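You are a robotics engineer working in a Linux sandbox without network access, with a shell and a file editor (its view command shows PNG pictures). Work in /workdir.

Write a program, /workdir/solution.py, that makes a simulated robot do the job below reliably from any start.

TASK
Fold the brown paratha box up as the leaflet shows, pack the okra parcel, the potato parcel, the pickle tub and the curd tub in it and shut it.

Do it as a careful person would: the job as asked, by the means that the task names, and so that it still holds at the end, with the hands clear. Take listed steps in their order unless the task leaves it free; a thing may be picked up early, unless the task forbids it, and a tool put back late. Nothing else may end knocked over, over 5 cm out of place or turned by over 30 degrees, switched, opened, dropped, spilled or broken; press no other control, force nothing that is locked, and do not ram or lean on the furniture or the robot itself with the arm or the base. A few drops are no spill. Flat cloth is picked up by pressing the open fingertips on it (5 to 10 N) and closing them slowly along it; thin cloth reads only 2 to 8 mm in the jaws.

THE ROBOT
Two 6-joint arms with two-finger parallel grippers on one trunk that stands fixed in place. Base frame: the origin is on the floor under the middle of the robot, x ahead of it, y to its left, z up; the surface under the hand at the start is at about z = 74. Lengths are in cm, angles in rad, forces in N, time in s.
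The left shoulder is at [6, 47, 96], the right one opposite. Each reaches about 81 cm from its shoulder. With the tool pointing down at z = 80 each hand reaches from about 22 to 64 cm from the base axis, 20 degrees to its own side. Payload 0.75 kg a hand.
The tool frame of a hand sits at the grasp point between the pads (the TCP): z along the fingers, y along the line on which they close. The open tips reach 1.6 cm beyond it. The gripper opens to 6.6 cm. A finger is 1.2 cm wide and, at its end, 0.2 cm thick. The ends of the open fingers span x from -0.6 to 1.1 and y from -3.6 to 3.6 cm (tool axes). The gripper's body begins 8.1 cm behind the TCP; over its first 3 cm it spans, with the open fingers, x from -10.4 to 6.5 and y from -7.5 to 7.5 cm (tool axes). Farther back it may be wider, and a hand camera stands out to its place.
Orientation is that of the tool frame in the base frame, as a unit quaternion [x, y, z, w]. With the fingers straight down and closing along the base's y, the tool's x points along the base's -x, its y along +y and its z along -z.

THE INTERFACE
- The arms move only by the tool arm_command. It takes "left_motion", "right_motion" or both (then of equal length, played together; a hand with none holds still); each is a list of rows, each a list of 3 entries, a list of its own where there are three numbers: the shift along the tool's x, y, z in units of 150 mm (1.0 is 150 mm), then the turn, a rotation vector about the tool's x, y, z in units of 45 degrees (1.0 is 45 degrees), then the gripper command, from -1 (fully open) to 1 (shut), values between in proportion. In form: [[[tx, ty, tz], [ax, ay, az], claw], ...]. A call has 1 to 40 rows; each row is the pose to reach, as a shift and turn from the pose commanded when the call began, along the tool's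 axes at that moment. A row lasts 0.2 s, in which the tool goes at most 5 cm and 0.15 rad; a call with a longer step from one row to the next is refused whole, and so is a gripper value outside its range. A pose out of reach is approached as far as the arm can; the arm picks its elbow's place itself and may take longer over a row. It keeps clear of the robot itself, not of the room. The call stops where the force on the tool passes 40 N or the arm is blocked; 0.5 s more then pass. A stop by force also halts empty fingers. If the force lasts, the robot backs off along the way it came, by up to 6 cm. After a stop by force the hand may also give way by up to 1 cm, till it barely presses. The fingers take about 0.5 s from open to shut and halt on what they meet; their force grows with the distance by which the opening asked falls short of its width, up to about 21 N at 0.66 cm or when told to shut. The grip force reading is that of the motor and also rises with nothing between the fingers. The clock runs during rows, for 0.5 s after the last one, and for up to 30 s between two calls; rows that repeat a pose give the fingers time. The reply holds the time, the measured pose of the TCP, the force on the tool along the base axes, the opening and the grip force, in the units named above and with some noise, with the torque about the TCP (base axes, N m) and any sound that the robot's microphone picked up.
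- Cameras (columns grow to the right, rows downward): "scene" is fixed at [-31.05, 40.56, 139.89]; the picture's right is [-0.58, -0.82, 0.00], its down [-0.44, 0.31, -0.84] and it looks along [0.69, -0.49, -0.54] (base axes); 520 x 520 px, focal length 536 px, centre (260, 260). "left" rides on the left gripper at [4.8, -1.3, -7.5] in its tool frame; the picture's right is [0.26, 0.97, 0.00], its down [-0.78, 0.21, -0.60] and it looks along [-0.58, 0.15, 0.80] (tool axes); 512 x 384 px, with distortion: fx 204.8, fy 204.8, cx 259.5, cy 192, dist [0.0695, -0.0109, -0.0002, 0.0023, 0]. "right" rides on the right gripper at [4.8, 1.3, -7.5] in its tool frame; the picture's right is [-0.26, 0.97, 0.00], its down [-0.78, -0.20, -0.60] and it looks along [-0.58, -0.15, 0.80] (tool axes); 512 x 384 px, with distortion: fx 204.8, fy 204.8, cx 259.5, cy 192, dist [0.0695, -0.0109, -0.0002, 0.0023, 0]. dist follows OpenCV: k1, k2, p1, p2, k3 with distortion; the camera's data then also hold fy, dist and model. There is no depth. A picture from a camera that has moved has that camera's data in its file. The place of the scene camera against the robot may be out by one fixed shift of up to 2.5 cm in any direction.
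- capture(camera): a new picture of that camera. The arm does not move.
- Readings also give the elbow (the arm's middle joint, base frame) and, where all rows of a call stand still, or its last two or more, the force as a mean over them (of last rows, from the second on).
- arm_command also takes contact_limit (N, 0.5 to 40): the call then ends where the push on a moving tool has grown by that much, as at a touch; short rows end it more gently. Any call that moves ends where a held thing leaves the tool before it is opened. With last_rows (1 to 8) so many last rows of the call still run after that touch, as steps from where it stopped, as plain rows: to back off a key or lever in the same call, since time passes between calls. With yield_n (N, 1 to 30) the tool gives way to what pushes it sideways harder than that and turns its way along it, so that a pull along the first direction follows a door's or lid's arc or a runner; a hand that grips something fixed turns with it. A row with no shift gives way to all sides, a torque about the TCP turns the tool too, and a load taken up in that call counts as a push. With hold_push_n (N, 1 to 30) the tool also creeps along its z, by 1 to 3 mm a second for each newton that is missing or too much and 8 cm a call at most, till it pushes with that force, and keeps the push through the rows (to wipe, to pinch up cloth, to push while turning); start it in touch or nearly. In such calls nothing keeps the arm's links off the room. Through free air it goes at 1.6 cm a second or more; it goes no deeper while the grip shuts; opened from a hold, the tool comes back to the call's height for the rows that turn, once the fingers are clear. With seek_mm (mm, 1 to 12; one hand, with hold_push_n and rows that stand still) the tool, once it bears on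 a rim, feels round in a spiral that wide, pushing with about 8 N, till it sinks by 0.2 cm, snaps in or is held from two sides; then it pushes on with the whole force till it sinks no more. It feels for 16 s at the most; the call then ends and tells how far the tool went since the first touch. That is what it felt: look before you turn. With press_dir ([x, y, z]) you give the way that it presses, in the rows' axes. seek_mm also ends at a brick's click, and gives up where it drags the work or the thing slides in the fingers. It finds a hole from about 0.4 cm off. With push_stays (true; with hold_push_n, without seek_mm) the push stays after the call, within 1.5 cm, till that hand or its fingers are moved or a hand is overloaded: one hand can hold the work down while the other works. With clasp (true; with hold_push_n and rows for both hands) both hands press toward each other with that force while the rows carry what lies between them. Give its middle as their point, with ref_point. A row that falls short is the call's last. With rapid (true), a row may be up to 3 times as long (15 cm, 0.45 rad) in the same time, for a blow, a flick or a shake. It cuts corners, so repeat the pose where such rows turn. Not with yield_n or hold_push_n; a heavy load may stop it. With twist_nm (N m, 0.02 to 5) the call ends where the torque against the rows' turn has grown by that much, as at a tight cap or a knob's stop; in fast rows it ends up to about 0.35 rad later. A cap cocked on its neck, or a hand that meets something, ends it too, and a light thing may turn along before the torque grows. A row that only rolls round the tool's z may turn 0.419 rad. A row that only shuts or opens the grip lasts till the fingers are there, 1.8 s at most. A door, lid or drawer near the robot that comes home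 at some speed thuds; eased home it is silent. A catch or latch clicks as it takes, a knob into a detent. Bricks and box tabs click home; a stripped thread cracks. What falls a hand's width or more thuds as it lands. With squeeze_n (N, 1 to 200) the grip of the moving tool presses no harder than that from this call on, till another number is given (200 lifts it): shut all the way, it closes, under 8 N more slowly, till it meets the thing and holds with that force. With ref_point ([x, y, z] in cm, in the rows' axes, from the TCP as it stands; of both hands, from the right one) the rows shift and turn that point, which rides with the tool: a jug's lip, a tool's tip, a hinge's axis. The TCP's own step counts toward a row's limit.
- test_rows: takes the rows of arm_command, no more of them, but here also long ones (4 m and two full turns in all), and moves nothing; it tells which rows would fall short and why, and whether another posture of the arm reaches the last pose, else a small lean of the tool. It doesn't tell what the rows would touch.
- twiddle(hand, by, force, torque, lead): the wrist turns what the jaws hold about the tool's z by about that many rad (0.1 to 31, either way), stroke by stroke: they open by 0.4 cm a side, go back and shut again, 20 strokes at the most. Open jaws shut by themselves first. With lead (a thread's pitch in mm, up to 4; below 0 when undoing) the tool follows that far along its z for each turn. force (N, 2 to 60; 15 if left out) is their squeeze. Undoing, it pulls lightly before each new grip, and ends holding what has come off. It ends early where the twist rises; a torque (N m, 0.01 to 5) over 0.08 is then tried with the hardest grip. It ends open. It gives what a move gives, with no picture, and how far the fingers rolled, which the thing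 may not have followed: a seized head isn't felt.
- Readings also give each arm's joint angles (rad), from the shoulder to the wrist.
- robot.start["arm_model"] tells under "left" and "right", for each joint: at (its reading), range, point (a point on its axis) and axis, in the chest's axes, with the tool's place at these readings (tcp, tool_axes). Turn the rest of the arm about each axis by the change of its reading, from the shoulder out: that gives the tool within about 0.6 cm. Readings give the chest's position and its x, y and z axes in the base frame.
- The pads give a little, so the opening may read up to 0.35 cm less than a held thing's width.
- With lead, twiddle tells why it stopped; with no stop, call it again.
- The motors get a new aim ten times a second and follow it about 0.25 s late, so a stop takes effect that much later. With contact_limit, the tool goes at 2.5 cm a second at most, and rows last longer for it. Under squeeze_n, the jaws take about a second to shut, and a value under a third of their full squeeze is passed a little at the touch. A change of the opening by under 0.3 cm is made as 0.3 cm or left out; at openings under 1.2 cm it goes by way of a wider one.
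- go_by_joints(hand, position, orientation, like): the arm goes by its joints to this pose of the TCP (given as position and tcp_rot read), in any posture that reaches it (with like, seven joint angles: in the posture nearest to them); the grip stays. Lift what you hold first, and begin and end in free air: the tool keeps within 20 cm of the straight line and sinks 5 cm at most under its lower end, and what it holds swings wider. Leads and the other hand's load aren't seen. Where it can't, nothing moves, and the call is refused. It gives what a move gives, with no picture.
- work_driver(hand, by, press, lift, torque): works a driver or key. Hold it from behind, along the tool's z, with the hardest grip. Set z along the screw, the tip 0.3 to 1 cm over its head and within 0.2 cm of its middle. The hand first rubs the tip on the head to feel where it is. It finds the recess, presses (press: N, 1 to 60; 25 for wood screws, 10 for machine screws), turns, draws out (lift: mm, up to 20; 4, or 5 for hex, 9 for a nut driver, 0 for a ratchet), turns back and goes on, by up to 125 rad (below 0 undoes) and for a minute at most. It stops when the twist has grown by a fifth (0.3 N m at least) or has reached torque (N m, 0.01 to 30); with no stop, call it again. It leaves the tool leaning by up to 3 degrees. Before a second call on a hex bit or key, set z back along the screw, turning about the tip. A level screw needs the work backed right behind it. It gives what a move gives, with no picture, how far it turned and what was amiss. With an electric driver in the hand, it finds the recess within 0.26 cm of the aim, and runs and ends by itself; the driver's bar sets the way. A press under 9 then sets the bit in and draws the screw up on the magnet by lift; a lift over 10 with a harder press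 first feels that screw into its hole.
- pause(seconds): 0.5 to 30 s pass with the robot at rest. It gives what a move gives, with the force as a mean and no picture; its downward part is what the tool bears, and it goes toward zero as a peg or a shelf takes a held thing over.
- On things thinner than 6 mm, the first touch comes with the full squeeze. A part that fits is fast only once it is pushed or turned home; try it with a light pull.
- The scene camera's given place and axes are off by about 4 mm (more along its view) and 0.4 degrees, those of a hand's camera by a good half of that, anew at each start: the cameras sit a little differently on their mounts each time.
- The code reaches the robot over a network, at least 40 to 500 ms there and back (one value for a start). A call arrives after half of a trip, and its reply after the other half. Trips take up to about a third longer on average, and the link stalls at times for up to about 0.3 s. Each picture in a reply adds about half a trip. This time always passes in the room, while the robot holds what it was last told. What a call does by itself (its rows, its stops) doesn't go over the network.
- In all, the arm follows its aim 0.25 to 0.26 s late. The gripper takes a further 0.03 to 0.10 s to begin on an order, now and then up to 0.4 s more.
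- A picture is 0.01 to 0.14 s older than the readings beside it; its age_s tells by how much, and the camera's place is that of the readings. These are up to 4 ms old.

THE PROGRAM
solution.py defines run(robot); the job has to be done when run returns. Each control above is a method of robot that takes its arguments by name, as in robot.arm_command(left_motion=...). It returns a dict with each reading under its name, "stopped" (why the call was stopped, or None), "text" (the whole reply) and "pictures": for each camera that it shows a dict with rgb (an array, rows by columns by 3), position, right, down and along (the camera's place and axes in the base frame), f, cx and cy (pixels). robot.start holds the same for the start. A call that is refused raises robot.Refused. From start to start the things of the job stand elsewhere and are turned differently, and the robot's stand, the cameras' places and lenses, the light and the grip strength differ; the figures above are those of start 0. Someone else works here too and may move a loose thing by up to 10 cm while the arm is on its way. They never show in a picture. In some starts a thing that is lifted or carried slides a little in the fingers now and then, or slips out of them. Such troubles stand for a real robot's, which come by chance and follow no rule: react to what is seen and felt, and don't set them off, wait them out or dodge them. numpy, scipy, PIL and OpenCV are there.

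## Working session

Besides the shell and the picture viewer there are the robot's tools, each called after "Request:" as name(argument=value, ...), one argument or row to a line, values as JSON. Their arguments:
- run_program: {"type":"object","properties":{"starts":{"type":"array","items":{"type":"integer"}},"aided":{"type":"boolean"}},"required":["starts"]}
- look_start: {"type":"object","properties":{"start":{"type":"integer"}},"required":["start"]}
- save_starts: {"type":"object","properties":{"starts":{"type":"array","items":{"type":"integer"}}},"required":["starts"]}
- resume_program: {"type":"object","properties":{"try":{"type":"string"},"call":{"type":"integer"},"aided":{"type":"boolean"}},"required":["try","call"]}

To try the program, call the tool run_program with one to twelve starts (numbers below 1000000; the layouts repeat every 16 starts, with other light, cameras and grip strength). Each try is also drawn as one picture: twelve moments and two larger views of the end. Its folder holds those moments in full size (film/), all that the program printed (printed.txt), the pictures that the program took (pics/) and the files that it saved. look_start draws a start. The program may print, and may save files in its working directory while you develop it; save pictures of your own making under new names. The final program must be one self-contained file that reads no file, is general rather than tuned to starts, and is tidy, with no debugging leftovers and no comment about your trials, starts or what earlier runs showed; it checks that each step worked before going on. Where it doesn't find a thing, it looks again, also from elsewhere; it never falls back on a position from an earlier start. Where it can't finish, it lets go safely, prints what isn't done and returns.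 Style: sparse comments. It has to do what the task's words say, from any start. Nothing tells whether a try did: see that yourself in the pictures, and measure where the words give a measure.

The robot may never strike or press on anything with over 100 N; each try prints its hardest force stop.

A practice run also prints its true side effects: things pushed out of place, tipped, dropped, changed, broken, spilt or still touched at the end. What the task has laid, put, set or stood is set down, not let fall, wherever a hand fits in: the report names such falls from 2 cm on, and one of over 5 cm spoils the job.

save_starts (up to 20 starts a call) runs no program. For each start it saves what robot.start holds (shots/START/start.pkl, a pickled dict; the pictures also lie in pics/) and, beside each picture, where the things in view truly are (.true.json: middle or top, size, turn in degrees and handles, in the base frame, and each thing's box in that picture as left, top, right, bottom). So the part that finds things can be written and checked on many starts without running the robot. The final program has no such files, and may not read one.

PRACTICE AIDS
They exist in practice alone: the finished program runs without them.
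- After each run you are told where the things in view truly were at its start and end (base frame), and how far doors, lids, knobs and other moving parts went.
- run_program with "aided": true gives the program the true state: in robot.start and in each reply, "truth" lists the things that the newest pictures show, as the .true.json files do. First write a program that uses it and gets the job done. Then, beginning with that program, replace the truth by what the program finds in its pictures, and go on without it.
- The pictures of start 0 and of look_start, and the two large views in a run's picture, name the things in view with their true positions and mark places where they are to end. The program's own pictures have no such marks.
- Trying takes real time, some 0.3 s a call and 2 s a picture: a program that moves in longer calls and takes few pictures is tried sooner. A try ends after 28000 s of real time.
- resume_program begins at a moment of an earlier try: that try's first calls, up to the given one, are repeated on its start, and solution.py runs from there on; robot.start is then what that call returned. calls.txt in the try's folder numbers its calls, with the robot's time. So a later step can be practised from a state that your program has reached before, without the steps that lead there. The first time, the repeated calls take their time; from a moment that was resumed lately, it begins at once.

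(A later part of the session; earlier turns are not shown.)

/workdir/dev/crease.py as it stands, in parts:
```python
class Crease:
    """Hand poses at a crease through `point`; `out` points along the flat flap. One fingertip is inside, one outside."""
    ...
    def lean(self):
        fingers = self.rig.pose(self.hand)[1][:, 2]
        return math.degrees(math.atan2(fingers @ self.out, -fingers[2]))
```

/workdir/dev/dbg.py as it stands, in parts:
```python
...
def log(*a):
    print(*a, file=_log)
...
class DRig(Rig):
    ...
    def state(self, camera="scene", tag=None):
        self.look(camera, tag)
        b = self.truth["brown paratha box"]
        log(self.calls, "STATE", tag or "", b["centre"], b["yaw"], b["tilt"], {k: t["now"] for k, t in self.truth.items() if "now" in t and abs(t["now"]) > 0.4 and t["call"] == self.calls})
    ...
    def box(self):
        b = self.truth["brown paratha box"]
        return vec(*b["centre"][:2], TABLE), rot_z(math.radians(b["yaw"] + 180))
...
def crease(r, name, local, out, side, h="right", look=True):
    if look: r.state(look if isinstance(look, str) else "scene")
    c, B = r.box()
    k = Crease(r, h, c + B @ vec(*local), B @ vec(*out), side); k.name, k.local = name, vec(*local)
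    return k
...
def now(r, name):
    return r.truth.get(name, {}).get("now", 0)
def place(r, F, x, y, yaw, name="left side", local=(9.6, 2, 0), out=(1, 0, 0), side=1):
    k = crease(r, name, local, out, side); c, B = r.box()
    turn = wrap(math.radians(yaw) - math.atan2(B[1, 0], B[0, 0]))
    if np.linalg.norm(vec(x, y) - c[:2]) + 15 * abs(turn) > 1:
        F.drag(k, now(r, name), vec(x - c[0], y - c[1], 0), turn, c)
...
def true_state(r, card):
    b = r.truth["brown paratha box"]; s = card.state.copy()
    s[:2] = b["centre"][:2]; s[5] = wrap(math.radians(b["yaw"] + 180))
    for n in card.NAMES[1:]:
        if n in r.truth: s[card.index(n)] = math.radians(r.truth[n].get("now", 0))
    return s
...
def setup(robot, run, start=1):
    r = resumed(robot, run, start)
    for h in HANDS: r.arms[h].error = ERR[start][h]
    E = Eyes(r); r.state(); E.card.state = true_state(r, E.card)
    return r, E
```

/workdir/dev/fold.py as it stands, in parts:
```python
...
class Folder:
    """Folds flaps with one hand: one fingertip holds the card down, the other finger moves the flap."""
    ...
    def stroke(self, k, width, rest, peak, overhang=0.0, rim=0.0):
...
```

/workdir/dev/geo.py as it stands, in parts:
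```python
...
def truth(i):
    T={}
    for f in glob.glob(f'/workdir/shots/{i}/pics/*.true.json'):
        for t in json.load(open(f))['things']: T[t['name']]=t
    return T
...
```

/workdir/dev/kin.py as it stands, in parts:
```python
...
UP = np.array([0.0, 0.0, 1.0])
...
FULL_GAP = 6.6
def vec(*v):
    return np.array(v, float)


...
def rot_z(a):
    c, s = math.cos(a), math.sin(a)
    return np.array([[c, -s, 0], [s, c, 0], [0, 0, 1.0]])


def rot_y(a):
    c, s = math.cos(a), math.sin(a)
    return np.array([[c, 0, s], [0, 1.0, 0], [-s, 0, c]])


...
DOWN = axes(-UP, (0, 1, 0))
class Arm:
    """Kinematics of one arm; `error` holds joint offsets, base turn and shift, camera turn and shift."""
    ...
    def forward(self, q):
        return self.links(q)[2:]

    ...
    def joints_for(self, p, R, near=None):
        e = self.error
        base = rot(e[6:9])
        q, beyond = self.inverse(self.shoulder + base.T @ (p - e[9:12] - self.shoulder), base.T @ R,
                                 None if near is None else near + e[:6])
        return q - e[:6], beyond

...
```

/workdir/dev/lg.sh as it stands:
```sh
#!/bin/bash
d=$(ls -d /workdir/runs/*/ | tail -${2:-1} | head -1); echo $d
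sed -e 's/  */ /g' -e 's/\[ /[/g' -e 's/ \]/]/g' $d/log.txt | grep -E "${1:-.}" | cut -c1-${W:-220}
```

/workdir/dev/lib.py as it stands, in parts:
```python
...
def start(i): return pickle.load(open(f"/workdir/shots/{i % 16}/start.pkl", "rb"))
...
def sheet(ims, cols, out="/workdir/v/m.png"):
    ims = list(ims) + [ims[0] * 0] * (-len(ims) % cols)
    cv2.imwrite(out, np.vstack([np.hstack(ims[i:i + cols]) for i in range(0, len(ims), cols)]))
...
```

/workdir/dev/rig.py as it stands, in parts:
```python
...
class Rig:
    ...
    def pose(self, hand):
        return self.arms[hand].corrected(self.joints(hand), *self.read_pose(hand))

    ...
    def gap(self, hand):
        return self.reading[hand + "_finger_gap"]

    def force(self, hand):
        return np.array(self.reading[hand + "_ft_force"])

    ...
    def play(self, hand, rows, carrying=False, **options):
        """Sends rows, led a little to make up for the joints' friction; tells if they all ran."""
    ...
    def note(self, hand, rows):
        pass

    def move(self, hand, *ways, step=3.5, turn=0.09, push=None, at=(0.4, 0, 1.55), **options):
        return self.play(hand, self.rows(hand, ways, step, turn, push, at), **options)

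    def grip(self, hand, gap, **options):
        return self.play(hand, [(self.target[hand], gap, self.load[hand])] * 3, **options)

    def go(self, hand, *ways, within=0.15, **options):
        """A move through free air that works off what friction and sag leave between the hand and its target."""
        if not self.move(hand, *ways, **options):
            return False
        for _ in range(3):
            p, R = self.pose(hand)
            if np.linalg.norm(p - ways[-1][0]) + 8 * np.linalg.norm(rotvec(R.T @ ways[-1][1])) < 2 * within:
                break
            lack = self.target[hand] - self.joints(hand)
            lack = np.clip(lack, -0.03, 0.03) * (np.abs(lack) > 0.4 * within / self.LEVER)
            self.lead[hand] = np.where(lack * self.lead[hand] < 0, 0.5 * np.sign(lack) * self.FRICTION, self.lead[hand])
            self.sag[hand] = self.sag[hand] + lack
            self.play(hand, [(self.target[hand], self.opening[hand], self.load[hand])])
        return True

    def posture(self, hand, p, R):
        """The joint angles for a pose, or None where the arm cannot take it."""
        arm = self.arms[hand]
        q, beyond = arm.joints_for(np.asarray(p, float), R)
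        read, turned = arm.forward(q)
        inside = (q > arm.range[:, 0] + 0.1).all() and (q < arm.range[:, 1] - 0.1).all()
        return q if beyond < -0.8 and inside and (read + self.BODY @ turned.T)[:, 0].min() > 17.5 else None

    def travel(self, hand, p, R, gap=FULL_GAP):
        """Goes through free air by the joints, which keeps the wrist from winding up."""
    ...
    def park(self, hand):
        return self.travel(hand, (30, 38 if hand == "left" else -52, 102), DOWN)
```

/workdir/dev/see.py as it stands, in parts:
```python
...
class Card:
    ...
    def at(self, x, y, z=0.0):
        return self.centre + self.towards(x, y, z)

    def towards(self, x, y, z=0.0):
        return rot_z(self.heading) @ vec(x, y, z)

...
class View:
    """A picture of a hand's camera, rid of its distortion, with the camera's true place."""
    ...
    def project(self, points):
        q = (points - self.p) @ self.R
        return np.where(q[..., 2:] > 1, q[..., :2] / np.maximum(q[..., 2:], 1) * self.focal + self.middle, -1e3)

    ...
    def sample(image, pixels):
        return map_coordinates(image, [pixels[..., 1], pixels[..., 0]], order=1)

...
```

```bash
cd /workdir/dev; tail -1 ../runs/050_start1/calls.txt; python3 - <<'EOF'
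s=open('rig.py').read()
s=s.replace("""            self.play(hand, [(self.target[hand], self.opening[hand], self.load[hand])])
        return True""","""            if not self.play(hand, [(self.target[hand], self.opening[hand], self.load[hand])]):
                return False
        return True""")
open('rig.py','w').write(s)
EOF
cat > e27.py <<'EOF'
def grasp(yaw, skew):
    return rot_z(math.radians(yaw)) @ DOWN @ rot_y(math.radians(skew))
def run(robot):
    r, E = setup(robot, "050_start1"); card = E.card; h = "right"
    F = Folder(r, h)
    name = "left lid wing"
    for i in range(3):
        k = crease(r, name, (9.24, -26.5, 0), (1, 0, 0), 1, look="scene"); k.skew = 20
        log("T", name, [r.posture(h, *k.pose(0, 1, 1, l, 6)[:2]) for l in (0, 25, 48)])
        if i == 0: r.travel(h, *k.pose(0, 2, 12, 0, FULL_GAP))
        r.state("right")
        if now(r, name) > 75: break
        F.stroke(k, 4.52, now(r, name), 165)
    r.travel(h, *Crease(r, h, card.at(9.6, 0), card.towards(1, 0), 1).pose(0, 0, 12, 0, 5))
    place(r, F, 30.5, -20.5, 3)
    r.state(); c, B = r.box()
    for name, slot, yaw in (("okra parcel", (0, -5.3), 0), ("potato parcel", (0, 0.1), 0), ("pickle tub", (3.5, 5.5), 90), ("curd tub", (-3.5, 5.5), 90)):
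        t = r.truth[name]
        R = grasp(t["yaw"] - 90 if "parcel" in name else 45, 25)
        tip = vec(0.4, 0, 1.55)
        p = vec(*t["centre"][:2], 75.2) - R @ tip + rot_z(math.radians(t["yaw"] - 90))[:, 0] * 0.4
        log("T", name, R[:, 2], r.posture(h, p, R), r.posture(h, p + 8 * UP, R))
        r.travel(h, p + 9 * UP, R, 6.2)
        r.go(h, (p + 4 * UP, R)); r.go(h, (p, R), step=1.5)
        r.grip(h, 0, squeeze_n=5); r.grip(h, 0)
        width = r.gap(h)
        r.move(h, (p + 8 * UP, R), carrying=True)
        R1 = grasp(yaw + 3, 25)
        p1 = c + B @ vec(*slot, 1.0) + R1 @ R.T @ (p - vec(*t["centre"][:2], 75.2))
        r.go(h, (p1 + 8 * UP, R1), carrying=True)
        r.go(h, (p1 + 3 * UP, R1), carrying=True); r.go(h, (p1, R1), step=1.0, carrying=True)
        r.grip(h, width + 0.7)
        r.move(h, (p1 + 9 * UP, R1))
        r.state("right")
        log("T", name, width, B.T @ (r.truth[name]["centre"] - c), r.truth[name]["yaw"], r.truth[name]["tilt"])
    r.state("scene")
EOF
./mk.sh kin.py rig.py see.py eyes.py crease.py fold.py dbg.py e27.py
```

```text
577 822.1 s capture
```

```bash
cd /workdir/dev; sed -i 's/@ DOWN @ rot_y(math.radians(skew))/@ DOWN @ rot_y(math.radians(-skew))/' e27.py; ./mk.sh kin.py rig.py see.py eyes.py crease.py fold.py dbg.py e27.py
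```

```text
(no output)
```

Request:
resume_program(
  try="050_start1",
  call=577,
  aided=true,
)

```text
start 1: the program ran to its end; ended at 984 s after 116 calls; force stops 2, the hardest at 50 N; side effects: none; picture: runs/051_start1/film.png
truly, at the start (base frame, cm): brown paratha box middle [32.5, -30.1, 74.1], turned -174.0 degrees; okra parcel middle [46.1, 9.1, 75.6], turned 133.0 degrees; brown paratha box inside top [32.5, -30.2, 74.2], turned -174.0 degrees; potato parcel middle [41.4, 14.1, 75.6], turned 135.0 degrees; pickle tub middle [37.4, 0.5, 75.8], turned 134.0 degrees; curd tub middle [32.4, 5.7, 75.8], turned 134.0 degrees; brown paratha box left side middle [44.7, -28.9, 74.1], turned to 0.0 degrees (shut 90.0, open 0.0); brown paratha box front wall middle [31.2, -17.6, 74.1], turned to -0.0 degrees (shut 90.0, open 0.0); brown paratha box left front ear middle [43.3, -16.3, 74.1], turned to -0.0 degrees (shut 90.0, open 0.0); brown paratha box wall top middle [30.9, -14.8, 74.1], turned to -0.0 degrees (shut 90.0, open 0.0); brown paratha box inner wall middle [30.6, -12.0, 74.1], turned to -0.0 degrees (shut 90.0, open 0.0); brown paratha box back wall middle [33.8, -42.6, 74.1], turned to -0.0 degrees (shut 90.0, open 0.0); brown paratha box right side middle [20.4, -31.4, 74.1], turned to 0.0 degrees (shut 90.0, open 0.0); brown paratha box left back ear middle [45.9, -41.3, 74.1], turned to 0.0 degrees (shut 90.0, open 0.0); order tray middle [40.3, 8.3, 74.6], turned 134.0 degrees; leaflet middle [65.2, -33.4, 87.3], turned -88.0 degrees
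truly, at the end (base frame, cm): brown paratha box middle [30.5, -20.7, 74.1], turned -177.0 degrees; okra parcel middle [46.1, 9.2, 75.6], turned 133.0 degrees; brown paratha box inside top [30.5, -20.8, 74.2], turned -177.0 degrees; potato parcel middle [41.5, 14.2, 75.6], turned 135.0 degrees; pickle tub middle [33.6, -14.8, 75.6], turned 179.0 degrees; curd tub middle [26.6, -15.3, 75.6], turned -180.0 degrees; brown paratha box wall top middle [30.0, -11.0, 79.3], turned to 88.0 degrees (shut 90.0, open 0.0); brown paratha box right front ear middle [23.3, -11.3, 76.7], turned to 89.6 degrees (shut 90.0, open 0.0); brown paratha box inner wall middle [30.0, -11.2, 76.8], turned to 91.2 degrees (shut 90.0, open 0.0); brown paratha box front wall middle [30.0, -10.7, 76.7], turned to 89.5 degrees (shut 90.0, open 0.0); brown paratha box right side middle [20.8, -21.2, 76.7], turned to 89.1 degrees (shut 90.0, open 0.0); brown paratha box left side middle [40.1, -20.2, 76.7], turned to 89.9 degrees (shut 90.0, open 0.0); brown paratha box right back ear middle [24.0, -31.3, 76.7], turned to 77.6 degrees (shut 90.0, open 0.0); brown paratha box left back ear middle [37.9, -30.8, 76.7], turned to 74.8 degrees (shut 90.0, open 0.0); brown paratha box back wall middle [31.1, -33.3, 74.1], turned to -0.0 degrees (shut 90.0, open 0.0); order tray middle [40.3, 8.4, 74.6], turned 134.0 degrees
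truly, parts that move: brown paratha box left side turns from 90 (shut) to 0 (open) degrees: 0 at the start, 0 to 89.9 on the way, 89.9 at the end; brown paratha box front wall turns from 90 (shut) to 0 (open) degrees: -0 at the start, -0 to 89.5 on the way, 89.5 at the end; brown paratha box left front ear turns from 90 (shut) to 0 (open) degrees: -0 at the start, -0 to 89.6 on the way, 89.6 at the end; brown paratha box wall top turns from 90 (shut) to 0 (open) degrees: -0 at the start, -0 to 88.6 on the way, 88 at the end; brown paratha box inner wall turns from 90 (shut) to 0 (open) degrees: -0 at the start, -0 to 91.2 on the way, 91.2 at the end; brown paratha box back wall turns from 90 (shut) to 0 (open) degrees: -0 at the start, -1.6 to 0.3 on the way, -0 at the end; brown paratha box right side turns from 90 (shut) to 0 (open) degrees: 0 at the start, 0 to 89.3 on the way, 89.1 at the end; brown paratha box left back ear turns from 90 (shut) to 0 (open) degrees: 0 at the start, 0 to 75.1 on the way, 74.8 at the end
```

```bash
cd /workdir; W=230 dev/lg.sh '^T [a-z]|STATE|stroke|stopp|reach|heard' | sed -E "s/'(left|right) (back|front) ear': [0-9.]+,? ?//g; s/'(front wall|wall top|inner wall|left side|right side)': [0-9.]+,? ?//g"
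```

```text
/workdir/runs/051_start1/
562 STATE [33.6, -21.2, 74.1] -173.0 0 {'right lid wing': 91.2, 'lid flap': 90.9}
563 STATE [33.6, -21.2, 74.1] -173.0 0 {'right lid wing': 91.2, 'lid flap': 90.9}
T left lid wing [array([0.25, 0.56, 1.87, -0.61, 0.79, -1.03]), array([0.27, 0.46, 2.22, -1.53, 0.39, 0.02]), array([0.3 , 0.56, 2.43, -2.58, 0.75, 1.23])]
565 STATE [33.6, -21.2, 74.1] -173.0 0 {'right lid wing': 91.2, 'lid flap': 90.9}
stroke 0.3 inside 1.8 to 66.3
581 STATE [33.6, -21.4, 74.1] -174.0 0 {'left lid wing': 29.7, 'right lid wing': 91.1, 'lid flap': 90.8}
T left lid wing [array([0.24, 0.55, 1.89, -0.62, 0.79, -1.02]), array([0.27, 0.45, 2.24, -1.54, 0.39, 0.05]), array([0.3 , 0.55, 2.44, -2.57, 0.76, 1.23])]
582 STATE [33.6, -21.4, 74.1] -174.0 0 {'left lid wing': 29.7, 'right lid wing': 91.1, 'lid flap': 90.8}
stroke 29.7 inside 2.7 to 164.7
602 STATE [33.2, -21.4, 74.1] -175.0 0 {'left lid wing': 91.6, 'right lid wing': 91.0, 'lid flap': 90.6}
T left lid wing [array([0.24, 0.54, 1.92, -0.62, 0.78, -0.99]), array([0.27, 0.44, 2.26, -1.56, 0.4 , 0.09]), array([0.31, 0.55, 2.47, -2.55, 0.78, 1.25])]
603 STATE [33.2, -21.4, 74.1] -175.0 0 {'left lid wing': 91.6, 'right lid wing': 91.0, 'lid flap': 90.6}
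605 STATE [33.2, -21.4, 74.1] -175.0 0 {'left lid wing': 91.6, }
612 STATE [30.5, -20.7, 74.1] -177.0 0 {'left lid wing': 91.6, }
T okra parcel [0.31 0.29 -0.91] None None
614 t895.3 r 2 at [45.61 8.62 80.65] err [-0.2 -0.1 -0.09] [-0.5 -0.3 -0.1] F [2.7 5.4 -1.1] gap 6.08 0.1 right hand out of reach, approached as far as the arm can: row 2 (row 2: joint 2 at its end (1 is at the shoulder); short by
615 t896.4 r 3 at [45.67 8.26 78.9] err [-0.17 -0.5 2.11] [-0.5 -0. -0.4] F [4.4 6.6 -0.2] gap 6.08 0.1 right hand out of reach, approached as far as the arm can: row 2 (row 2: joint 2 at its end (1 is at the shoulder); short by 1
628 STATE [30.5, -20.7, 74.1] -177.0 0 {'right lid wing': 91.0}
T okra parcel 0.0 [17.14 29.04 1.6] 133.0 0
T potato parcel [0.3 0.3 -0.91] None None
630 t920.7 r 2 at [40.3 11.83 81.66] err [-0.09 -0.19 1.] [-0. 0.2 -0.4] F [0.8 2.4 0.2] gap 6.08 0.1 right hand out of reach, approached as far as the arm can: row 2 (row 2: joint 2 at its end (1 is at the shoulder); short by 1.2
631 t921.8 r 4 at [40.18 11.51 79.66] err [-0.24 -0.56 2.84] [-0.3 0.2 -0.4] F [2.3 3.3 0.8] gap 6.08 0.1 right hand out of reach, approached as far as the arm can: row 2 (row 2: joint 2 at its end (1 is at the shoulder); short by
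643 STATE [30.5, -20.7, 74.1] -177.0 0 {'left lid wing': 91.6, }
T potato parcel 0.0 [12.81 34.28 1.6] 135.0 0
T pickle tub [0.3 0.3 -0.91] [1.07 0.78 1.45 -0.33 0.49 0.5] [1.07 0.63 1.42 -0.28 0.66 0.44]
658 STATE [30.5, -20.7, 74.1] -177.0 0 {
T pickle tub 4.67 [3.4 5.73 1.6] 179.0 0
T curd tub [0.3 0.3 -0.91] [1.21 0.84 1.31 -0.39 0.59 0.67] [1.21 0.7 1.28 -0.34 0.75 0.6]
676 STATE [30.5, -20.7, 74.1] -177.0 0 {}
T curd tub 4.67 [-3.61 5.6 1.6] -180.0 0
677 STATE [30.5, -20.7, 74.1] -177.0 0 {}
```

```bash
cd /workdir/dev; tail -1 ../runs/051_start1/calls.txt; cat > e28.py <<'EOF'
def grasp(yaw, skew):
    return rot_z(math.radians(yaw)) @ DOWN @ rot_y(math.radians(-skew))
def carry(r, h, src, yaw0, dst, yaw1, skew=0):
    R = grasp(yaw0, skew); R1 = grasp(yaw1, skew)
    p, p1 = src + 2.3 * UP, dst + 2.4 * UP
    log("T carry", r.posture(h, p, R), r.posture(h, p1, R1))
    r.travel(h, p + 9 * UP, R, 6.2)
    r.go(h, (p + 4 * UP, R)); r.go(h, (p, R), step=1.5)
    r.grip(h, 0, squeeze_n=5); r.grip(h, 0)
    width = r.gap(h)
    r.move(h, (p + 8 * UP, R), carrying=True)
    r.go(h, (p1 + 8 * UP, R1), carrying=True)
    r.go(h, (p1 + 3 * UP, R1), carrying=True); r.go(h, (p1, R1), step=1.0, carrying=True)
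    r.grip(h, width + 0.7)
    r.move(h, (p1 + 9 * UP, R1))
    log("T width", width)
def lid_note(k):
    r = k.rig; b = r.truth["brown paratha box"]
    extra = [l for l in r.reading["text"].split("\n") if not l.startswith(_STD)]
    log("T", r.calls, vec(*k.tip(-1)), vec(*k.tip(1)), "L%.0f" % k.lean(), "g", r.gap(k.hand), "w,l,f", [round(now(r, n)) for n in ("back wall", "lid", "lid flap")], "wings,ears", [round(now(r, n)) for n in ("left lid wing", "right lid wing", "left back ear", "right back ear")], r.force(k.hand).round().astype(int), b["centre"][:2], b["yaw"], b["tilt"] or "", *extra)
def run(robot):
    r, E = setup(robot, "051_start1"); card = E.card; h = "right"
    c, B = r.box()
    for name, slot in (("okra parcel", (0, -5.3)), ("potato parcel", (0, 0.1))):
        r.travel(h, (30, -35, 95), DOWN)
        t = r.truth[name]
        carry(r, "left", vec(*t["centre"][:2], 74.4), t["yaw"] - 90, vec(28.5, -6, 74), 0)
        r.state("left"); r.park("left"); t = r.truth[name]
        carry(r, h, vec(*t["centre"][:2], 74), t["yaw"] % 180 - 90, c + B @ vec(*slot, 0.2), 3)
        r.state("right")
        log("T", name, B.T @ (r.truth[name]["centre"] - c), r.truth[name]["yaw"], r.truth[name]["tilt"])
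    r.state("scene")
    Crease.note = lid_note
    k = Crease(r, h, card.at(0, -9.95), card.towards(0, -1), 1)
    def held(theta, gap, up=0):
        a = math.radians(theta)
        return k.pose(0, *(24.5 * vec(math.cos(a), math.sin(a)) + (2.6 + up) * vec(-math.sin(a), math.cos(a))), 0.8 * theta, gap)
    log("T", [r.posture(h, *held(a, 0)[:2]) for a in (0, 30, 60)])
    r.travel(h, *held(0, 4, 7)); r.go(h, held(0, 4), step=2); r.grip(h, 0, squeeze_n=200); k.note()
    for a in (10, 20, 30, 40, 50, 60):
        r.move(h, held(a - 5, 0), held(a, 0)); k.note()
    r.move(h, held(50, 0), held(40, 0), held(30, 0)); k.note()
    r.grip(h, 4); k.note()
    r.move(h, held(30, 4, 6)); k.note()
    r.state("scene")
EOF
./mk.sh kin.py rig.py see.py eyes.py crease.py fold.py dbg.py e28.py
```

```text
693 983.5 s capture
```

Request:
resume_program(
  try="051_start1",
  call=693,
  aided=true,
)

```text
start 1: the program ran to its end; ended at 1111 s after 95 calls; force stops 0; side effects: none; picture: runs/052_start1/film.png
truly, at the start (base frame, cm): brown paratha box middle [32.5, -30.1, 74.1], turned -174.0 degrees; okra parcel middle [46.1, 9.1, 75.6], turned 133.0 degrees; brown paratha box inside top [32.5, -30.2, 74.2], turned -174.0 degrees; potato parcel middle [41.4, 14.1, 75.6], turned 135.0 degrees; pickle tub middle [37.4, 0.5, 75.8], turned 134.0 degrees; curd tub middle [32.4, 5.7, 75.8], turned 134.0 degrees; brown paratha box left side middle [44.7, -28.9, 74.1], turned to 0.0 degrees (shut 90.0, open 0.0); brown paratha box front wall middle [31.2, -17.6, 74.1], turned to -0.0 degrees (shut 90.0, open 0.0); brown paratha box left front ear middle [43.3, -16.3, 74.1], turned to -0.0 degrees (shut 90.0, open 0.0); brown paratha box wall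 top middle [30.9, -14.8, 74.1], turned to -0.0 degrees (shut 90.0, open 0.0); brown paratha box inner wall middle [30.6, -12.0, 74.1], turned to -0.0 degrees (shut 90.0, open 0.0); brown paratha box back wall middle [33.8, -42.6, 74.1], turned to -0.0 degrees (shut 90.0, open 0.0); brown paratha box right side middle [20.4, -31.4, 74.1], turned to 0.0 degrees (shut 90.0, open 0.0); brown paratha box left back ear middle [45.9, -41.3, 74.1], turned to 0.0 degrees (shut 90.0, open 0.0); order tray middle [40.3, 8.3, 74.6], turned 134.0 degrees; leaflet middle [65.2, -33.4, 87.3], turned -88.0 degrees
truly, at the end (base frame, cm): brown paratha box middle [30.8, -21.8, 74.1], turned -177.0 degrees; okra parcel middle [31.3, -27.2, 75.4], turned 93.0 degrees; brown paratha box inside top [30.8, -21.9, 74.2], turned -177.0 degrees; potato parcel middle [30.9, -20.8, 75.4], turned 91.0 degrees; pickle tub middle [34.0, -16.0, 75.6], turned 177.0 degrees; curd tub middle [26.9, -15.8, 75.6], turned -180.0 degrees; brown paratha box lid flap middle [32.9, -56.0, 79.4], turned to 76.9 degrees (shut 90.0, open 0.0); brown paratha box lid middle [32.3, -46.4, 75.7], turned to 9.4 degrees (shut 90.0, open 0.0); brown paratha box left lid wing middle [41.5, -45.9, 77.8], turned to 91.5 degrees (shut 90.0, open 0.0); brown paratha box right lid wing middle [23.1, -47.0, 77.8], turned to 91.0 degrees (shut 90.0, open 0.0); brown paratha box back wall middle [31.6, -34.3, 74.1], turned to -0.0 degrees (shut 90.0, open 0.0); brown paratha box left back ear middle [38.4, -31.7, 76.7], turned to 75.8 degrees (shut 90.0, open 0.0); brown paratha box right back ear middle [24.5, -32.5, 76.7], turned to 77.5 degrees (shut 90.0, open 0.0); brown paratha box left side middle [40.4, -21.2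, 76.7], turned to 89.0 degrees (shut 90.0, open 0.0); brown paratha box right side middle [21.2, -22.3, 76.7], turned to 89.1 degrees (shut 90.0, open 0.0); leaflet middle [65.2, -33.4, 87.3], turned -88.0 degrees
truly, parts that move: brown paratha box left side turns from 90 (shut) to 0 (open) degrees: 0 at the start, 0 to 89.9 on the way, 89 at the end; brown paratha box front wall turns from 90 (shut) to 0 (open) degrees: -0 at the start, -0 to 90.5 on the way, 89.5 at the end; brown paratha box left front ear turns from 90 (shut) to 0 (open) degrees: -0 at the start, -0 to -0 on the way, -0 at the end; brown paratha box wall top turns from 90 (shut) to 0 (open) degrees: -0 at the start, -0 to 88 on the way, 87.3 at the end; brown paratha box inner wall turns from 90 (shut) to 0 (open) degrees: -0 at the start, -0 to 91.9 on the way, 91.9 at the end; brown paratha box back wall turns from 90 (shut) to 0 (open) degrees: -0 at the start, -1.6 to 11.7 on the way, -0 at the end; brown paratha box right side turns from 90 (shut) to 0 (open) degrees: 0 at the start, 0 to 89.1 on the way, 89.1 at the end; brown paratha box left back ear turns from 90 (shut) to 0 (open) degrees: 0 at the start, 0 to 75.8 on the way, 75.8 at the end
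```

```bash
cd /workdir; W=200 dev/lg.sh '^T|stopp|reach|heard'
```

```text
/workdir/runs/052_start1/
T carry [0.78 0.93 1.06 -0.05 1.14 1.45] [1.19 1.06 0.81 -0.05 1.26 1.11]
T width 4.38
T carry [1.12 0.69 1.55 -0.11 0.88 1.17] [0.76 0.36 2.21 -0.12 0.56 0.76]
T width 4.48
T okra parcel [0.01 -5.51 1.4] 93.0 0
T carry [0.77 0.71 1.5 -0.05 0.92 1.48] [1.19 1.06 0.81 -0.05 1.26 1.11]
T width 4.38
T carry [1.12 0.69 1.56 -0.11 0.88 1.18] [0.88 0.44 2.06 -0.11 0.63 0.87]
T width 4.38
T potato parcel [-0.01 -0.1 2.5] 93.0 40
T [array([-0.24, 0.21, 2.4 , -0.13, 0.52, -0.23]), array([0.26, -0.12, 2.35, -0.6 , 1.03, 0.53]), array([0.78, 0.05, 2.03, -0.73, 1.64, 0.92])]
T 760 [24.47 2.68] [24.53 2.68] L0 g 0.06 w,l,f [0, 0, 90] wings,ears [92, 91, 75, 78] [-1 -1 3] [30.4, -20.7] -177.0 
T 761 [23.7 6.93] [23.76 6.94] L8 g 0.06 w,l,f [6, 5, 87] wings,ears [92, 91, 75, 78] [4 0 -2] [30.4, -20.7] -177.0 
T 762 [22.3 11.15] [22.36 11.16] L17 g 0.06 w,l,f [11, 12, 84] wings,ears [92, 91, 75, 78] [1 0 -5] [30.5, -20.9] -177.0 1
T 763 [20.18 15.11] [20.27 15.15] L25 g 0.1 w,l,f [11, 21, 81] wings,ears [92, 91, 75, 78] [1 0 -4] [30.7, -21.1] -176.0 2
T 764 [17.41 18.51] [17.5 18.57] L33 g 0.1 w,l,f [11, 30, 78] wings,ears [92, 91, 75, 78] [-3 -2 -1] [30.7, -21.0] -176.0 4
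T 765 [13.98 21.34] [14.05 21.41] L41 g 0.1 w,l,f [12, 40, 74] wings,ears [92, 91, 76, 78] [-2 -2 -1] [30.8, -20.9] -176.0 5
T 766 [10.18 23.44] [10.25 23.51] L49 g 0.1 w,l,f [12, 50, 71] wings,ears [92, 91, 76, 78] [-3 -2 -1] [30.8, -20.9] -176.0 6
T 767 [20.24 15.24] [20.33 15.28] L25 g 0.1 w,l,f [8, 30, 77] wings,ears [92, 91, 76, 78] [0 1 1] [30.8, -21.7] -176.0 1
T 768 [18.48 14.36] [22.11 16.03] L25 g 4.0 w,l,f [0, 9, 77] wings,ears [92, 91, 76, 78] [-1 0 0] [30.8, -21.8] -177.0 
T 769 [15.75 19.61] [19.37 21.3] L25 g 4.0 w,l,f [0, 9, 77] wings,ears [92, 91, 76, 78] [1 0 -2] [30.8, -21.8] -177.0 
```

```bash
cd /workdir/dev; grep -n capture ../runs/052_start1/calls.txt | tail -4; grep -E '^7[45][0-9] t' ../runs/052_start1/log.txt | sed -e 's/  */ /g' -e 's/|.*//' | cut -c1-130 | tail -16; sed -n '/^def lid_note/,/^def run/p' e28.py | head -n -1 > lidnote.py; cat > e29.py <<'EOF'
def run(robot):
    r, E = setup(robot, "052_start1"); card = E.card; h = "right"
    Crease.note = lid_note
    hold = Crease(r, "left", card.at(0, 9.72), card.towards(0, 1), -1, skew=-25)
    log("T", r.posture("left", *hold.pose(0, 0, 2.8, 0, 2)[:2]))
    k = Crease(r, h, card.at(0, -9.95), card.towards(0, -1), 1)
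    def held(theta, gap, up=0, pull=0):
        a = math.radians(theta)
        return k.pose(0, *((24.5 + pull) * vec(math.cos(a), math.sin(a)) + (2.4 + up) * vec(-math.sin(a), math.cos(a))), min(0.9 * theta, 62), gap)
    log("T", [r.posture(h, *held(a, 0)[:2]) for a in (0, 30, 60, 85)])
    r.travel(h, *held(0, 4, 7))
    r.travel("left", *hold.pose(0, 0, 11, 0, 2.2)); r.go("left", hold.pose(0, 0, 7, 0, 2.2)); r.go("left", hold.pose(0, 0, 3.0, 0, 2.2)); r.grip("left", 0, squeeze_n=200)
    r.go(h, held(0, 4), step=2); r.grip(h, 0, squeeze_n=200); k.note()
    for a in (10, 20, 30, 40, 50, 60, 70, 80, 86):
        r.move(h, held(a - 5, 0, pull=0.2), held(a, 0, pull=0.2), push=4 * (math.cos(math.radians(a)) * k.out + math.sin(math.radians(a)) * UP)); k.note()
    r.move(h, *[held(a, 0) for a in range(80, 39, -5)]); k.note()
    r.grip(h, 4); k.note()
    r.move(h, held(40, 4, 6)); k.note()
    r.state("scene")
EOF
./mk.sh kin.py rig.py see.py eyes.py crease.py fold.py dbg.py lidnote.py e29.py
```

```text
752:752 1063.5 s capture
771:771 1090.3 s capture
772:772 1090.6 s capture
788:788 1110.5 s capture
742 t1077.7 r 3 at [28.43 -6.15 76.24] err [ 0.03 -0.25 -0.06] [-0.5 0.3 -0.7] F [-0.2 0.1 0.8] gap 4.38 6.6 
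743 t1079.0 r 3 at [28.42 -6.13 76.26] err [ 0.02 -0.23 -0.04] [-0.4 0.2 -0.7] F [ 0.2 0.3 -0.6] gap 4.38 6.6 
744 t1080.3 r 3 at [28.44 -6.23 84.04] err [ 0.04 -0.33 -0.26] [-0.8 0.4 -0.5] F [ 0.2 1. -3.2] gap 4.38 6.5 
745 t1081.9 r 5 at [ 30.51 -20.87 84.43] err [ 0.02 -0.27 -0.17] [-0.1 0.1 -0.2] F [ 2.9 3. -1.5] gap 4.38 6.5 
746 t1082.8 r 1 at [ 30.35 -20.74 84.61] err [-0.14 -0.14 0.01] [-0.2 0.3 0.3] F [ 0.1 0.7 -4.4] gap 4.38 6.4 
747 t1083.9 r 2 at [ 30.39 -20.52 79.82] err [-0.1 0.08 0.22] [ 0.3 -0. 0.3] F [0.2 1.8 1.4] gap 4.38 7.0 
748 t1084.8 r 1 at [ 30.57 -20.53 79.61] err [0.08 0.07 0.01] [-0. -0.2 0.9] F [-2.7 -3.2 0. ] gap 4.38 6.4 
749 t1086.5 r 3 at [ 30.68 -20.47 76.66] err [0.19 0.13 0.06] [ 0.1 -0.2 0.9] F [ 0.7 -0.3 3.1] gap 4.45 4.7 
750 t1087.4 r 1 at [ 30.57 -20.66 76.54] err [ 0.08 -0.06 -0.06] [-0.1 0. -0.6] F [3.8 2.9 0. ] gap 4.45 5.0 
751 t1088.9 r 3 at [ 30.53 -20.71 76.53] err [ 0.04 -0.11 -0.07] [-0.2 0. -0.7] F [ 2.1 2.7 -2.8] gap 5.06 0.1 
752 t1090.2 r 3 at [ 30.58 -20.78 85.63] err [ 0.08 -0.18 0.03] [-0.4 0.2 -0.6] F [ 0.7 1.1 -2.3] gap 5.06 0.1 
755 t1093.4 r 10 at [ 32.11 -54.79 84.68] err [-0.59 0.29 -0.47] [1. 0.5 0. ] F [ 3.7 -1.7 -1.8] gap 4.06 0.0 
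756 t1094.8 r 4 at [ 31.91 -54.67 77.58] err [-0.79 0.41 -0.57] [ 1. 0.7 -0.5] F [ 1. -0.2 2.3] gap 4.06 0.0 
757 t1095.8 r 1 at [ 32.6 -54.96 78.1 ] err [-0.11 0.12 -0.05] [ 0.5 0.8 -0.1] F [ 1.3 0.2 -3.3] gap 4.06 0.1 
758 t1096.7 r 1 at [ 32.99 -55.09 78.23] err [ 0.28 -0.01 0.08] [-0. -0.6 -0.3] F [ 3.3 -1.3 -2. ] gap 4.06 0.0 
759 t1097.6 r 1 at [ 32.66 -55.08 78.2 ] err [-0.04 -0. 0.05] [-0.3 -0.1 0.3] F [ 0.9 -0.7 0. ] gap 4.06 0.1 
```

```bash
cd /workdir; ls runs/052_start1/*.pkl; python3 - <<'EOF'
import pickle,cv2,numpy as np,glob
fs=sorted(glob.glob('/workdir/runs/052_start1/p*.pkl'))
ims=[]
for f in fs:
    p=pickle.load(open(f,'rb'))
    if p['pic']['camera']=='right': ims.append(p['pic']['rgb'][::-1,::-1,::-1])
cv2.imwrite('/workdir/v/m.png',cv2.resize(np.hstack(ims),None,fx=1.2,fy=1.2))
EOF
```

```text
runs/052_start1/p676.pkl
runs/052_start1/p701.pkl
runs/052_start1/p714.pkl
runs/052_start1/p734.pkl
runs/052_start1/p753.pkl
runs/052_start1/p754.pkl
runs/052_start1/p770.pkl
runs/052_start1/trace.pkl
```

View /workdir/v/m.png

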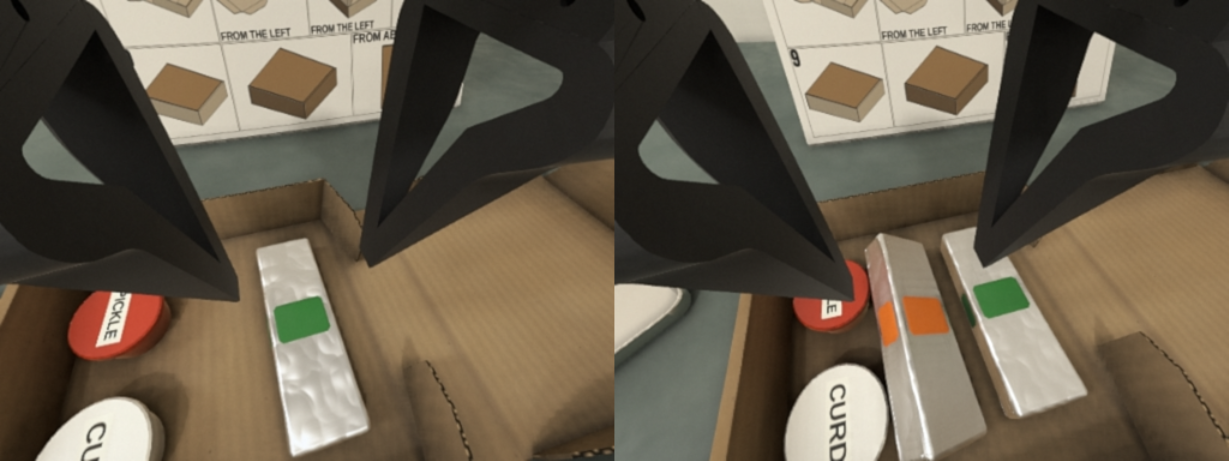

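Request:
resume_program(
  try="052_start1",
  call=772,
  aided=true,
)

```text
start 1: the program ran to its end; ended at 1122 s after 23 calls; force stops 0; side effects: none; picture: runs/053_start1/film.png
truly, at the start (base frame, cm): brown paratha box middle [32.5, -30.1, 74.1], turned -174.0 degrees; okra parcel middle [46.1, 9.1, 75.6], turned 133.0 degrees; brown paratha box inside top [32.5, -30.2, 74.2], turned -174.0 degrees; potato parcel middle [41.4, 14.1, 75.6], turned 135.0 degrees; pickle tub middle [37.4, 0.5, 75.8], turned 134.0 degrees; curd tub middle [32.4, 5.7, 75.8], turned 134.0 degrees; brown paratha box left side middle [44.7, -28.9, 74.1], turned to 0.0 degrees (shut 90.0, open 0.0); brown paratha box front wall middle [31.2, -17.6, 74.1], turned to -0.0 degrees (shut 90.0, open 0.0); brown paratha box left front ear middle [43.3, -16.3, 74.1], turned to -0.0 degrees (shut 90.0, open 0.0); brown paratha box wall top middle [30.9, -14.8, 74.1], turned to -0.0 degrees (shut 90.0, open 0.0); brown paratha box inner wall middle [30.6, -12.0, 74.1], turned to -0.0 degrees (shut 90.0, open 0.0); brown paratha box back wall middle [33.8, -42.6, 74.1], turned to -0.0 degrees (shut 90.0, open 0.0); brown paratha box right side middle [20.4, -31.4, 74.1], turned to 0.0 degrees (shut 90.0, open 0.0); brown paratha box left back ear middle [45.9, -41.3, 74.1], turned to 0.0 degrees (shut 90.0, open 0.0); order tray middle [40.3, 8.3, 74.6], turned 134.0 degrees; leaflet middle [65.2, -33.4, 87.3], turned -88.0 degrees
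truly, at the end (base frame, cm): brown paratha box middle [31.2, -23.7, 74.1], turned -177.0 degrees; okra parcel middle [31.5, -29.1, 75.4], turned 92.0 degrees; brown paratha box inside top [31.2, -23.9, 74.2], turned -177.0 degrees; potato parcel middle [31.1, -22.4, 75.4], turned 93.0 degrees; pickle tub middle [34.3, -17.5, 75.6], turned -180.0 degrees; curd tub middle [27.3, -17.9, 75.6], turned 179.0 degrees; brown paratha box wall top middle [30.8, -14.0, 79.3], turned to 87.2 degrees (shut 90.0, open 0.0); brown paratha box front wall middle [30.8, -13.8, 76.7], turned to 89.5 degrees (shut 90.0, open 0.0); brown paratha box right side middle [21.6, -24.2, 76.7], turned to 89.1 degrees (shut 90.0, open 0.0); brown paratha box left side middle [40.8, -23.3, 76.7], turned to 89.0 degrees (shut 90.0, open 0.0); brown paratha box lid flap middle [32.7, -56.4, 83.7], turned to 73.8 degrees (shut 90.0, open 0.0); brown paratha box left lid wing middle [41.4, -46.9, 79.9], turned to 91.5 degrees (shut 90.0, open 0.0); brown paratha box lid middle [32.3, -47.8, 77.8], turned to 22.5 degrees (shut 90.0, open 0.0); brown paratha box right lid wing middle [23.1, -47.7, 79.9], turned to 91.0 degrees (shut 90.0, open 0.0); order tray middle [40.3, 8.4, 74.6], turned 134.0 degrees; brown paratha box right back ear middle [24.8, -34.4, 76.7], turned to 77.5 degrees (shut 90.0, open 0.0)
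truly, parts that move: brown paratha box left side turns from 90 (shut) to 0 (open) degrees: 0 at the start, 0 to 89.9 on the way, 89 at the end; brown paratha box front wall turns from 90 (shut) to 0 (open) degrees: -0 at the start, -0 to 90.5 on the way, 89.5 at the end; brown paratha box left front ear turns from 90 (shut) to 0 (open) degrees: -0 at the start, -0 to -0 on the way, -0 at the end; brown paratha box wall top turns from 90 (shut) to 0 (open) degrees: -0 at the start, -0 to 88 on the way, 87.2 at the end; brown paratha box inner wall turns from 90 (shut) to 0 (open) degrees: -0 at the start, -0 to 92 on the way, 92 at the end; brown paratha box back wall turns from 90 (shut) to 0 (open) degrees: -0 at the start, -0 to 11.3 on the way, 11.3 at the end; brown paratha box right side turns from 90 (shut) to 0 (open) degrees: 0 at the start, 0 to 89.1 on the way, 89.1 at the end; brown paratha box left back ear turns from 90 (shut) to 0 (open) degrees: 0 at the start, 0 to 74.8 on the way, 74.8 at the end
```

```bash
cd /workdir; W=200 dev/lg.sh '^T|stopp|reach|heard'
```

```text
/workdir/runs/053_start1/
T None
T [array([-0.27, 0.22, 2.39, -0.13, 0.51, -0.27]), array([0.26, -0.1 , 2.36, -0.67, 1.03, 0.57]), array([0.79, 0.09, 2.06, -0.79, 1.68, 0.95]), array([1.01, 0.34, 1.7 , -0.75, 1.98, 1.02])]
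756 t1098.9 l 2 at [29.63 -10.5 85.67] err [-0.18 0.17 3.] [-0.4 -0.7 0.2] F [-0.8 3.2 2.1] gap 2.18 0.0 left hand out of reach, approached as far as the arm can: row 1 (row 1: joint 2 at its end (1 i
757 t1100.2 l 3 at [29.88 -10.97 80.86] err [0.01 -0.09 2.1] [-1.3 -0.4 0.7] F [1. -4.7 5.5] gap 2.18 0.1 left hand out of reach, approached as far as the arm can: row 3 (row 3: joint 2 at its end (1 
T 762 [24.36 2.45] [24.42 2.45] L0 g 0.06 w,l,f [0, 0, 90] wings,ears [92, 91, 75, 78] [0 2 0] [30.6, -21.5] -177.0 
T 763 [24.41 6.95] [24.47 6.96] L10 g 0.06 w,l,f [6, 5, 88] wings,ears [92, 91, 75, 78] [3 0 -3] [30.8, -22.5] -178.0 
T 764 [23.02 11.37] [23.07 11.39] L19 g 0.06 w,l,f [11, 13, 84] wings,ears [92, 91, 75, 78] [0 1 -3] [31.0, -22.8] -177.0 1
T 765 [20.87 15.23] [20.95 15.28] L28 g 0.1 w,l,f [11, 21, 83] wings,ears [92, 91, 75, 78] [0 1 -5] [31.0, -22.9] -177.0 2
T 766 [18.02 18.65] [18.1 18.71] L37 g 0.1 w,l,f [11, 30, 81] wings,ears [92, 91, 75, 78] [-3 -2 -2] [31.1, -22.8] -177.0 4
T 767 [14.49 21.56] [14.56 21.63] L46 g 0.1 w,l,f [11, 40, 78] wings,ears [92, 91, 75, 78] [-3 -2 -1] [31.1, -22.7] -177.0 6
T 768 [10.55 23.76] [10.61 23.84] L55 g 0.1 w,l,f [11, 50, 75] wings,ears [92, 91, 75, 78] [-2 -2 -1] [31.1, -22.7] -177.0 7
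T 769 [6.35 25.2] [6.4 25.28] L63 g 0.1 w,l,f [11, 60, 71] wings,ears [92, 91, 75, 78] [-3 -2 -1] [31.1, -22.6] -177.0 9
T 770 [1.98 25.94] [2.03 26.03] L62 g 0.1 w,l,f [11, 72, 58] wings,ears [92, 91, 75, 78] [-3 -4 0] [31.1, -22.6] -177.0 10
T 771 [-0.66 26.08] [-0.61 26.17] L62 g 0.1 w,l,f [11, 78, 51] wings,ears [92, 91, 75, 78] [-2 -4 -1] [31.1, -22.6] -177.0 11
T 772 [17.34 18.3] [17.42 18.36] L37 g 0.1 w,l,f [11, 43, 74] wings,ears [92, 91, 75, 78] [3 2 -2] [31.2, -23.7] -177.0 1
T 773 [15.72 17.12] [18.94 19.49] L36 g 4.0 w,l,f [11, 22, 74] wings,ears [92, 91, 75, 78] [4 3 -1] [31.2, -23.7] -177.0 
T 774 [12.15 21.91] [15.35 24.3] L37 g 4.0 w,l,f [11, 22, 74] wings,ears [92, 91, 75, 78] [0 1 -2] [31.2, -23.7] -177.0 
```

```bash
cd /workdir/dev; cat > t12.py <<'EOF'
from lib import *
S=start(1); p=S['pictures']['right']
arm=Arm('right',S); q=np.array(S['right_joint angles'])[Arm.USED]
v=View(dict(p,joints=q,camera='right'),arm,np.zeros((100,100)))
P=np.array(S['right_position']);R=arm.forward(q)[1]
ims=[]
for y in (3.3,-3.3):
    g=np.mgrid[-8:2.5:.025,-4:5:.025]
    pts=P+g[1][...,None]*R[:,0]+y*R[:,1]+g[0][...,None]*R[:,2]
    px=v.project(pts)
    im=np.stack([v.sample(np.float32(v.rgb[...,c]),px) for c in (2,1,0)],-1)
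    im=(255*(im/255)**.45).astype(np.uint8).copy()
    for k in range(-8,3): cv2.line(im,(0,int((k+8)*40)),(359,int((k+8)*40)),(0,0,255) if k==0 else (90,90,0),1)
    for k in range(-4,5): cv2.line(im,(int((k+4)*40),0),(int((k+4)*40),419),(0,0,255) if k==0 else (90,90,0),1)
    ims.append(im)
sheet(ims,2)
EOF
python3 t12.py
```

```text
(no output)
```

View /workdir/v/m.png

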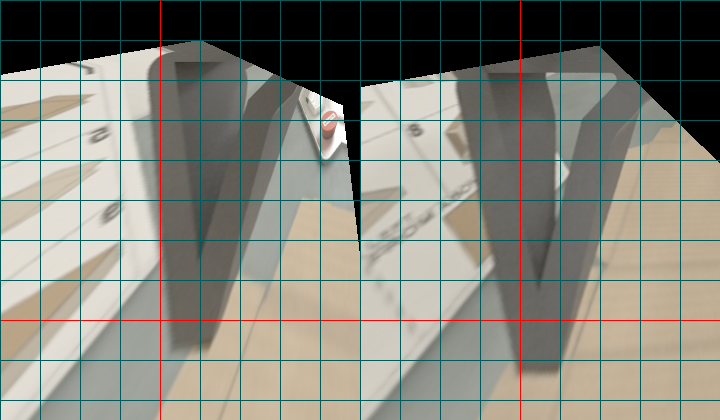

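```bash
cd /workdir/dev; grep -n capture ../runs/051_start1/calls.txt | tail -9
cat > e30.py <<'EOF'
def run(robot):
    r, E = setup(robot, "051_start1"); card = E.card; h = "right"
    F = Folder(r, h)
    place(r, F, 31, -18.2, -2)
    r.state(); card.state = true_state(r, card)
    Crease.note = lid_note
    hold = Crease(r, "left", card.at(-2.5, 9.72), card.towards(0, 1), -1, skew=-25)
    log("T", r.arms["left"].joints_for(*hold.pose(0, 0, 2.8, 0, 2)[:2]))
    r.travel(h, card.at(5, -12, 14), DOWN, 0)
    r.travel("left", *hold.pose(0, 0, 11, 0, 2.2)); r.go("left", hold.pose(0, 0, 7, 0, 2.2)); r.go("left", hold.pose(0, 0, 2.5, 0, 2.2)); r.grip("left", 0, squeeze_n=200)
    for sx, skew in ((1, -12), (-1, 25)):
        k = Crease(r, h, card.at(9.6 * sx, -9.7), card.towards(0, -1), 1, skew=skew)
        def at(e, height=3.7, clear=0.0):
            a = math.radians(e); n = vec(math.cos(a), -math.sin(a))
            d = 3.2 * vec(-math.sin(a), -math.cos(a)) + n * (0.1 + clear) + (0.6 * n[0], 0.45 * n[1])
            p, R, g = k.pose(0, -d[1], height, 0, 0)
            return p + card.towards(sx * d[0], 0), R, g
        r.go(h, at(70, 9, 1), at(70, 3.7, 1))
        for es in ((80, 95, 110), (125, 140), (155, 166)):
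            r.move(h, *[at(e) for e in es], step=0.6); k.note()
        r.move(h, at(130), at(90), at(80, 3.7, 0.5), at(80, 9, 0.5), step=1.5); k.note()
    k = Crease(r, h, card.at(0, -9.95), card.towards(0, -1), 1)
    def held(theta, gap, up=0, pull=0):
        a = math.radians(theta)
        return k.pose(0, *((24.5 + pull) * vec(math.cos(a), math.sin(a)) + (2.4 + up) * vec(-math.sin(a), math.cos(a))), min(0.9 * theta, 65), gap)
    r.travel(h, *held(0, 4, 7))
    r.go(h, held(0, 4), step=2); r.grip(h, 0, squeeze_n=200); k.note()
    for a in (10, 20, 30, 40, 50, 60, 70, 80):
        r.move(h, held(a - 5, 0, pull=0.1), held(a, 0, pull=0.1), push=2 * (math.cos(math.radians(a)) * k.out + math.sin(math.radians(a)) * UP)); k.note()
    r.move(h, *[held(a, 0) for a in range(75, 34, -5)]); k.note()
    r.grip(h, 4); k.note()
    r.move(h, held(35, 4, 6)); k.note()
    r.grip("left", 2.2); r.move("left", hold.pose(0, 0, 11, 0, 2.2))
    r.state("scene")
EOF
./mk.sh kin.py rig.py see.py eyes.py crease.py fold.py dbg.py lidnote.py e30.py
```

```text
618:618 880.3 s capture
619:619 880.5 s capture
621:621 883.1 s capture
628:628 891.5 s capture
644:644 915.9 s capture
659:659 940.0 s capture
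674:674 959.9 s capture
692:692 983.3 s capture
693:693 983.5 s capture
```

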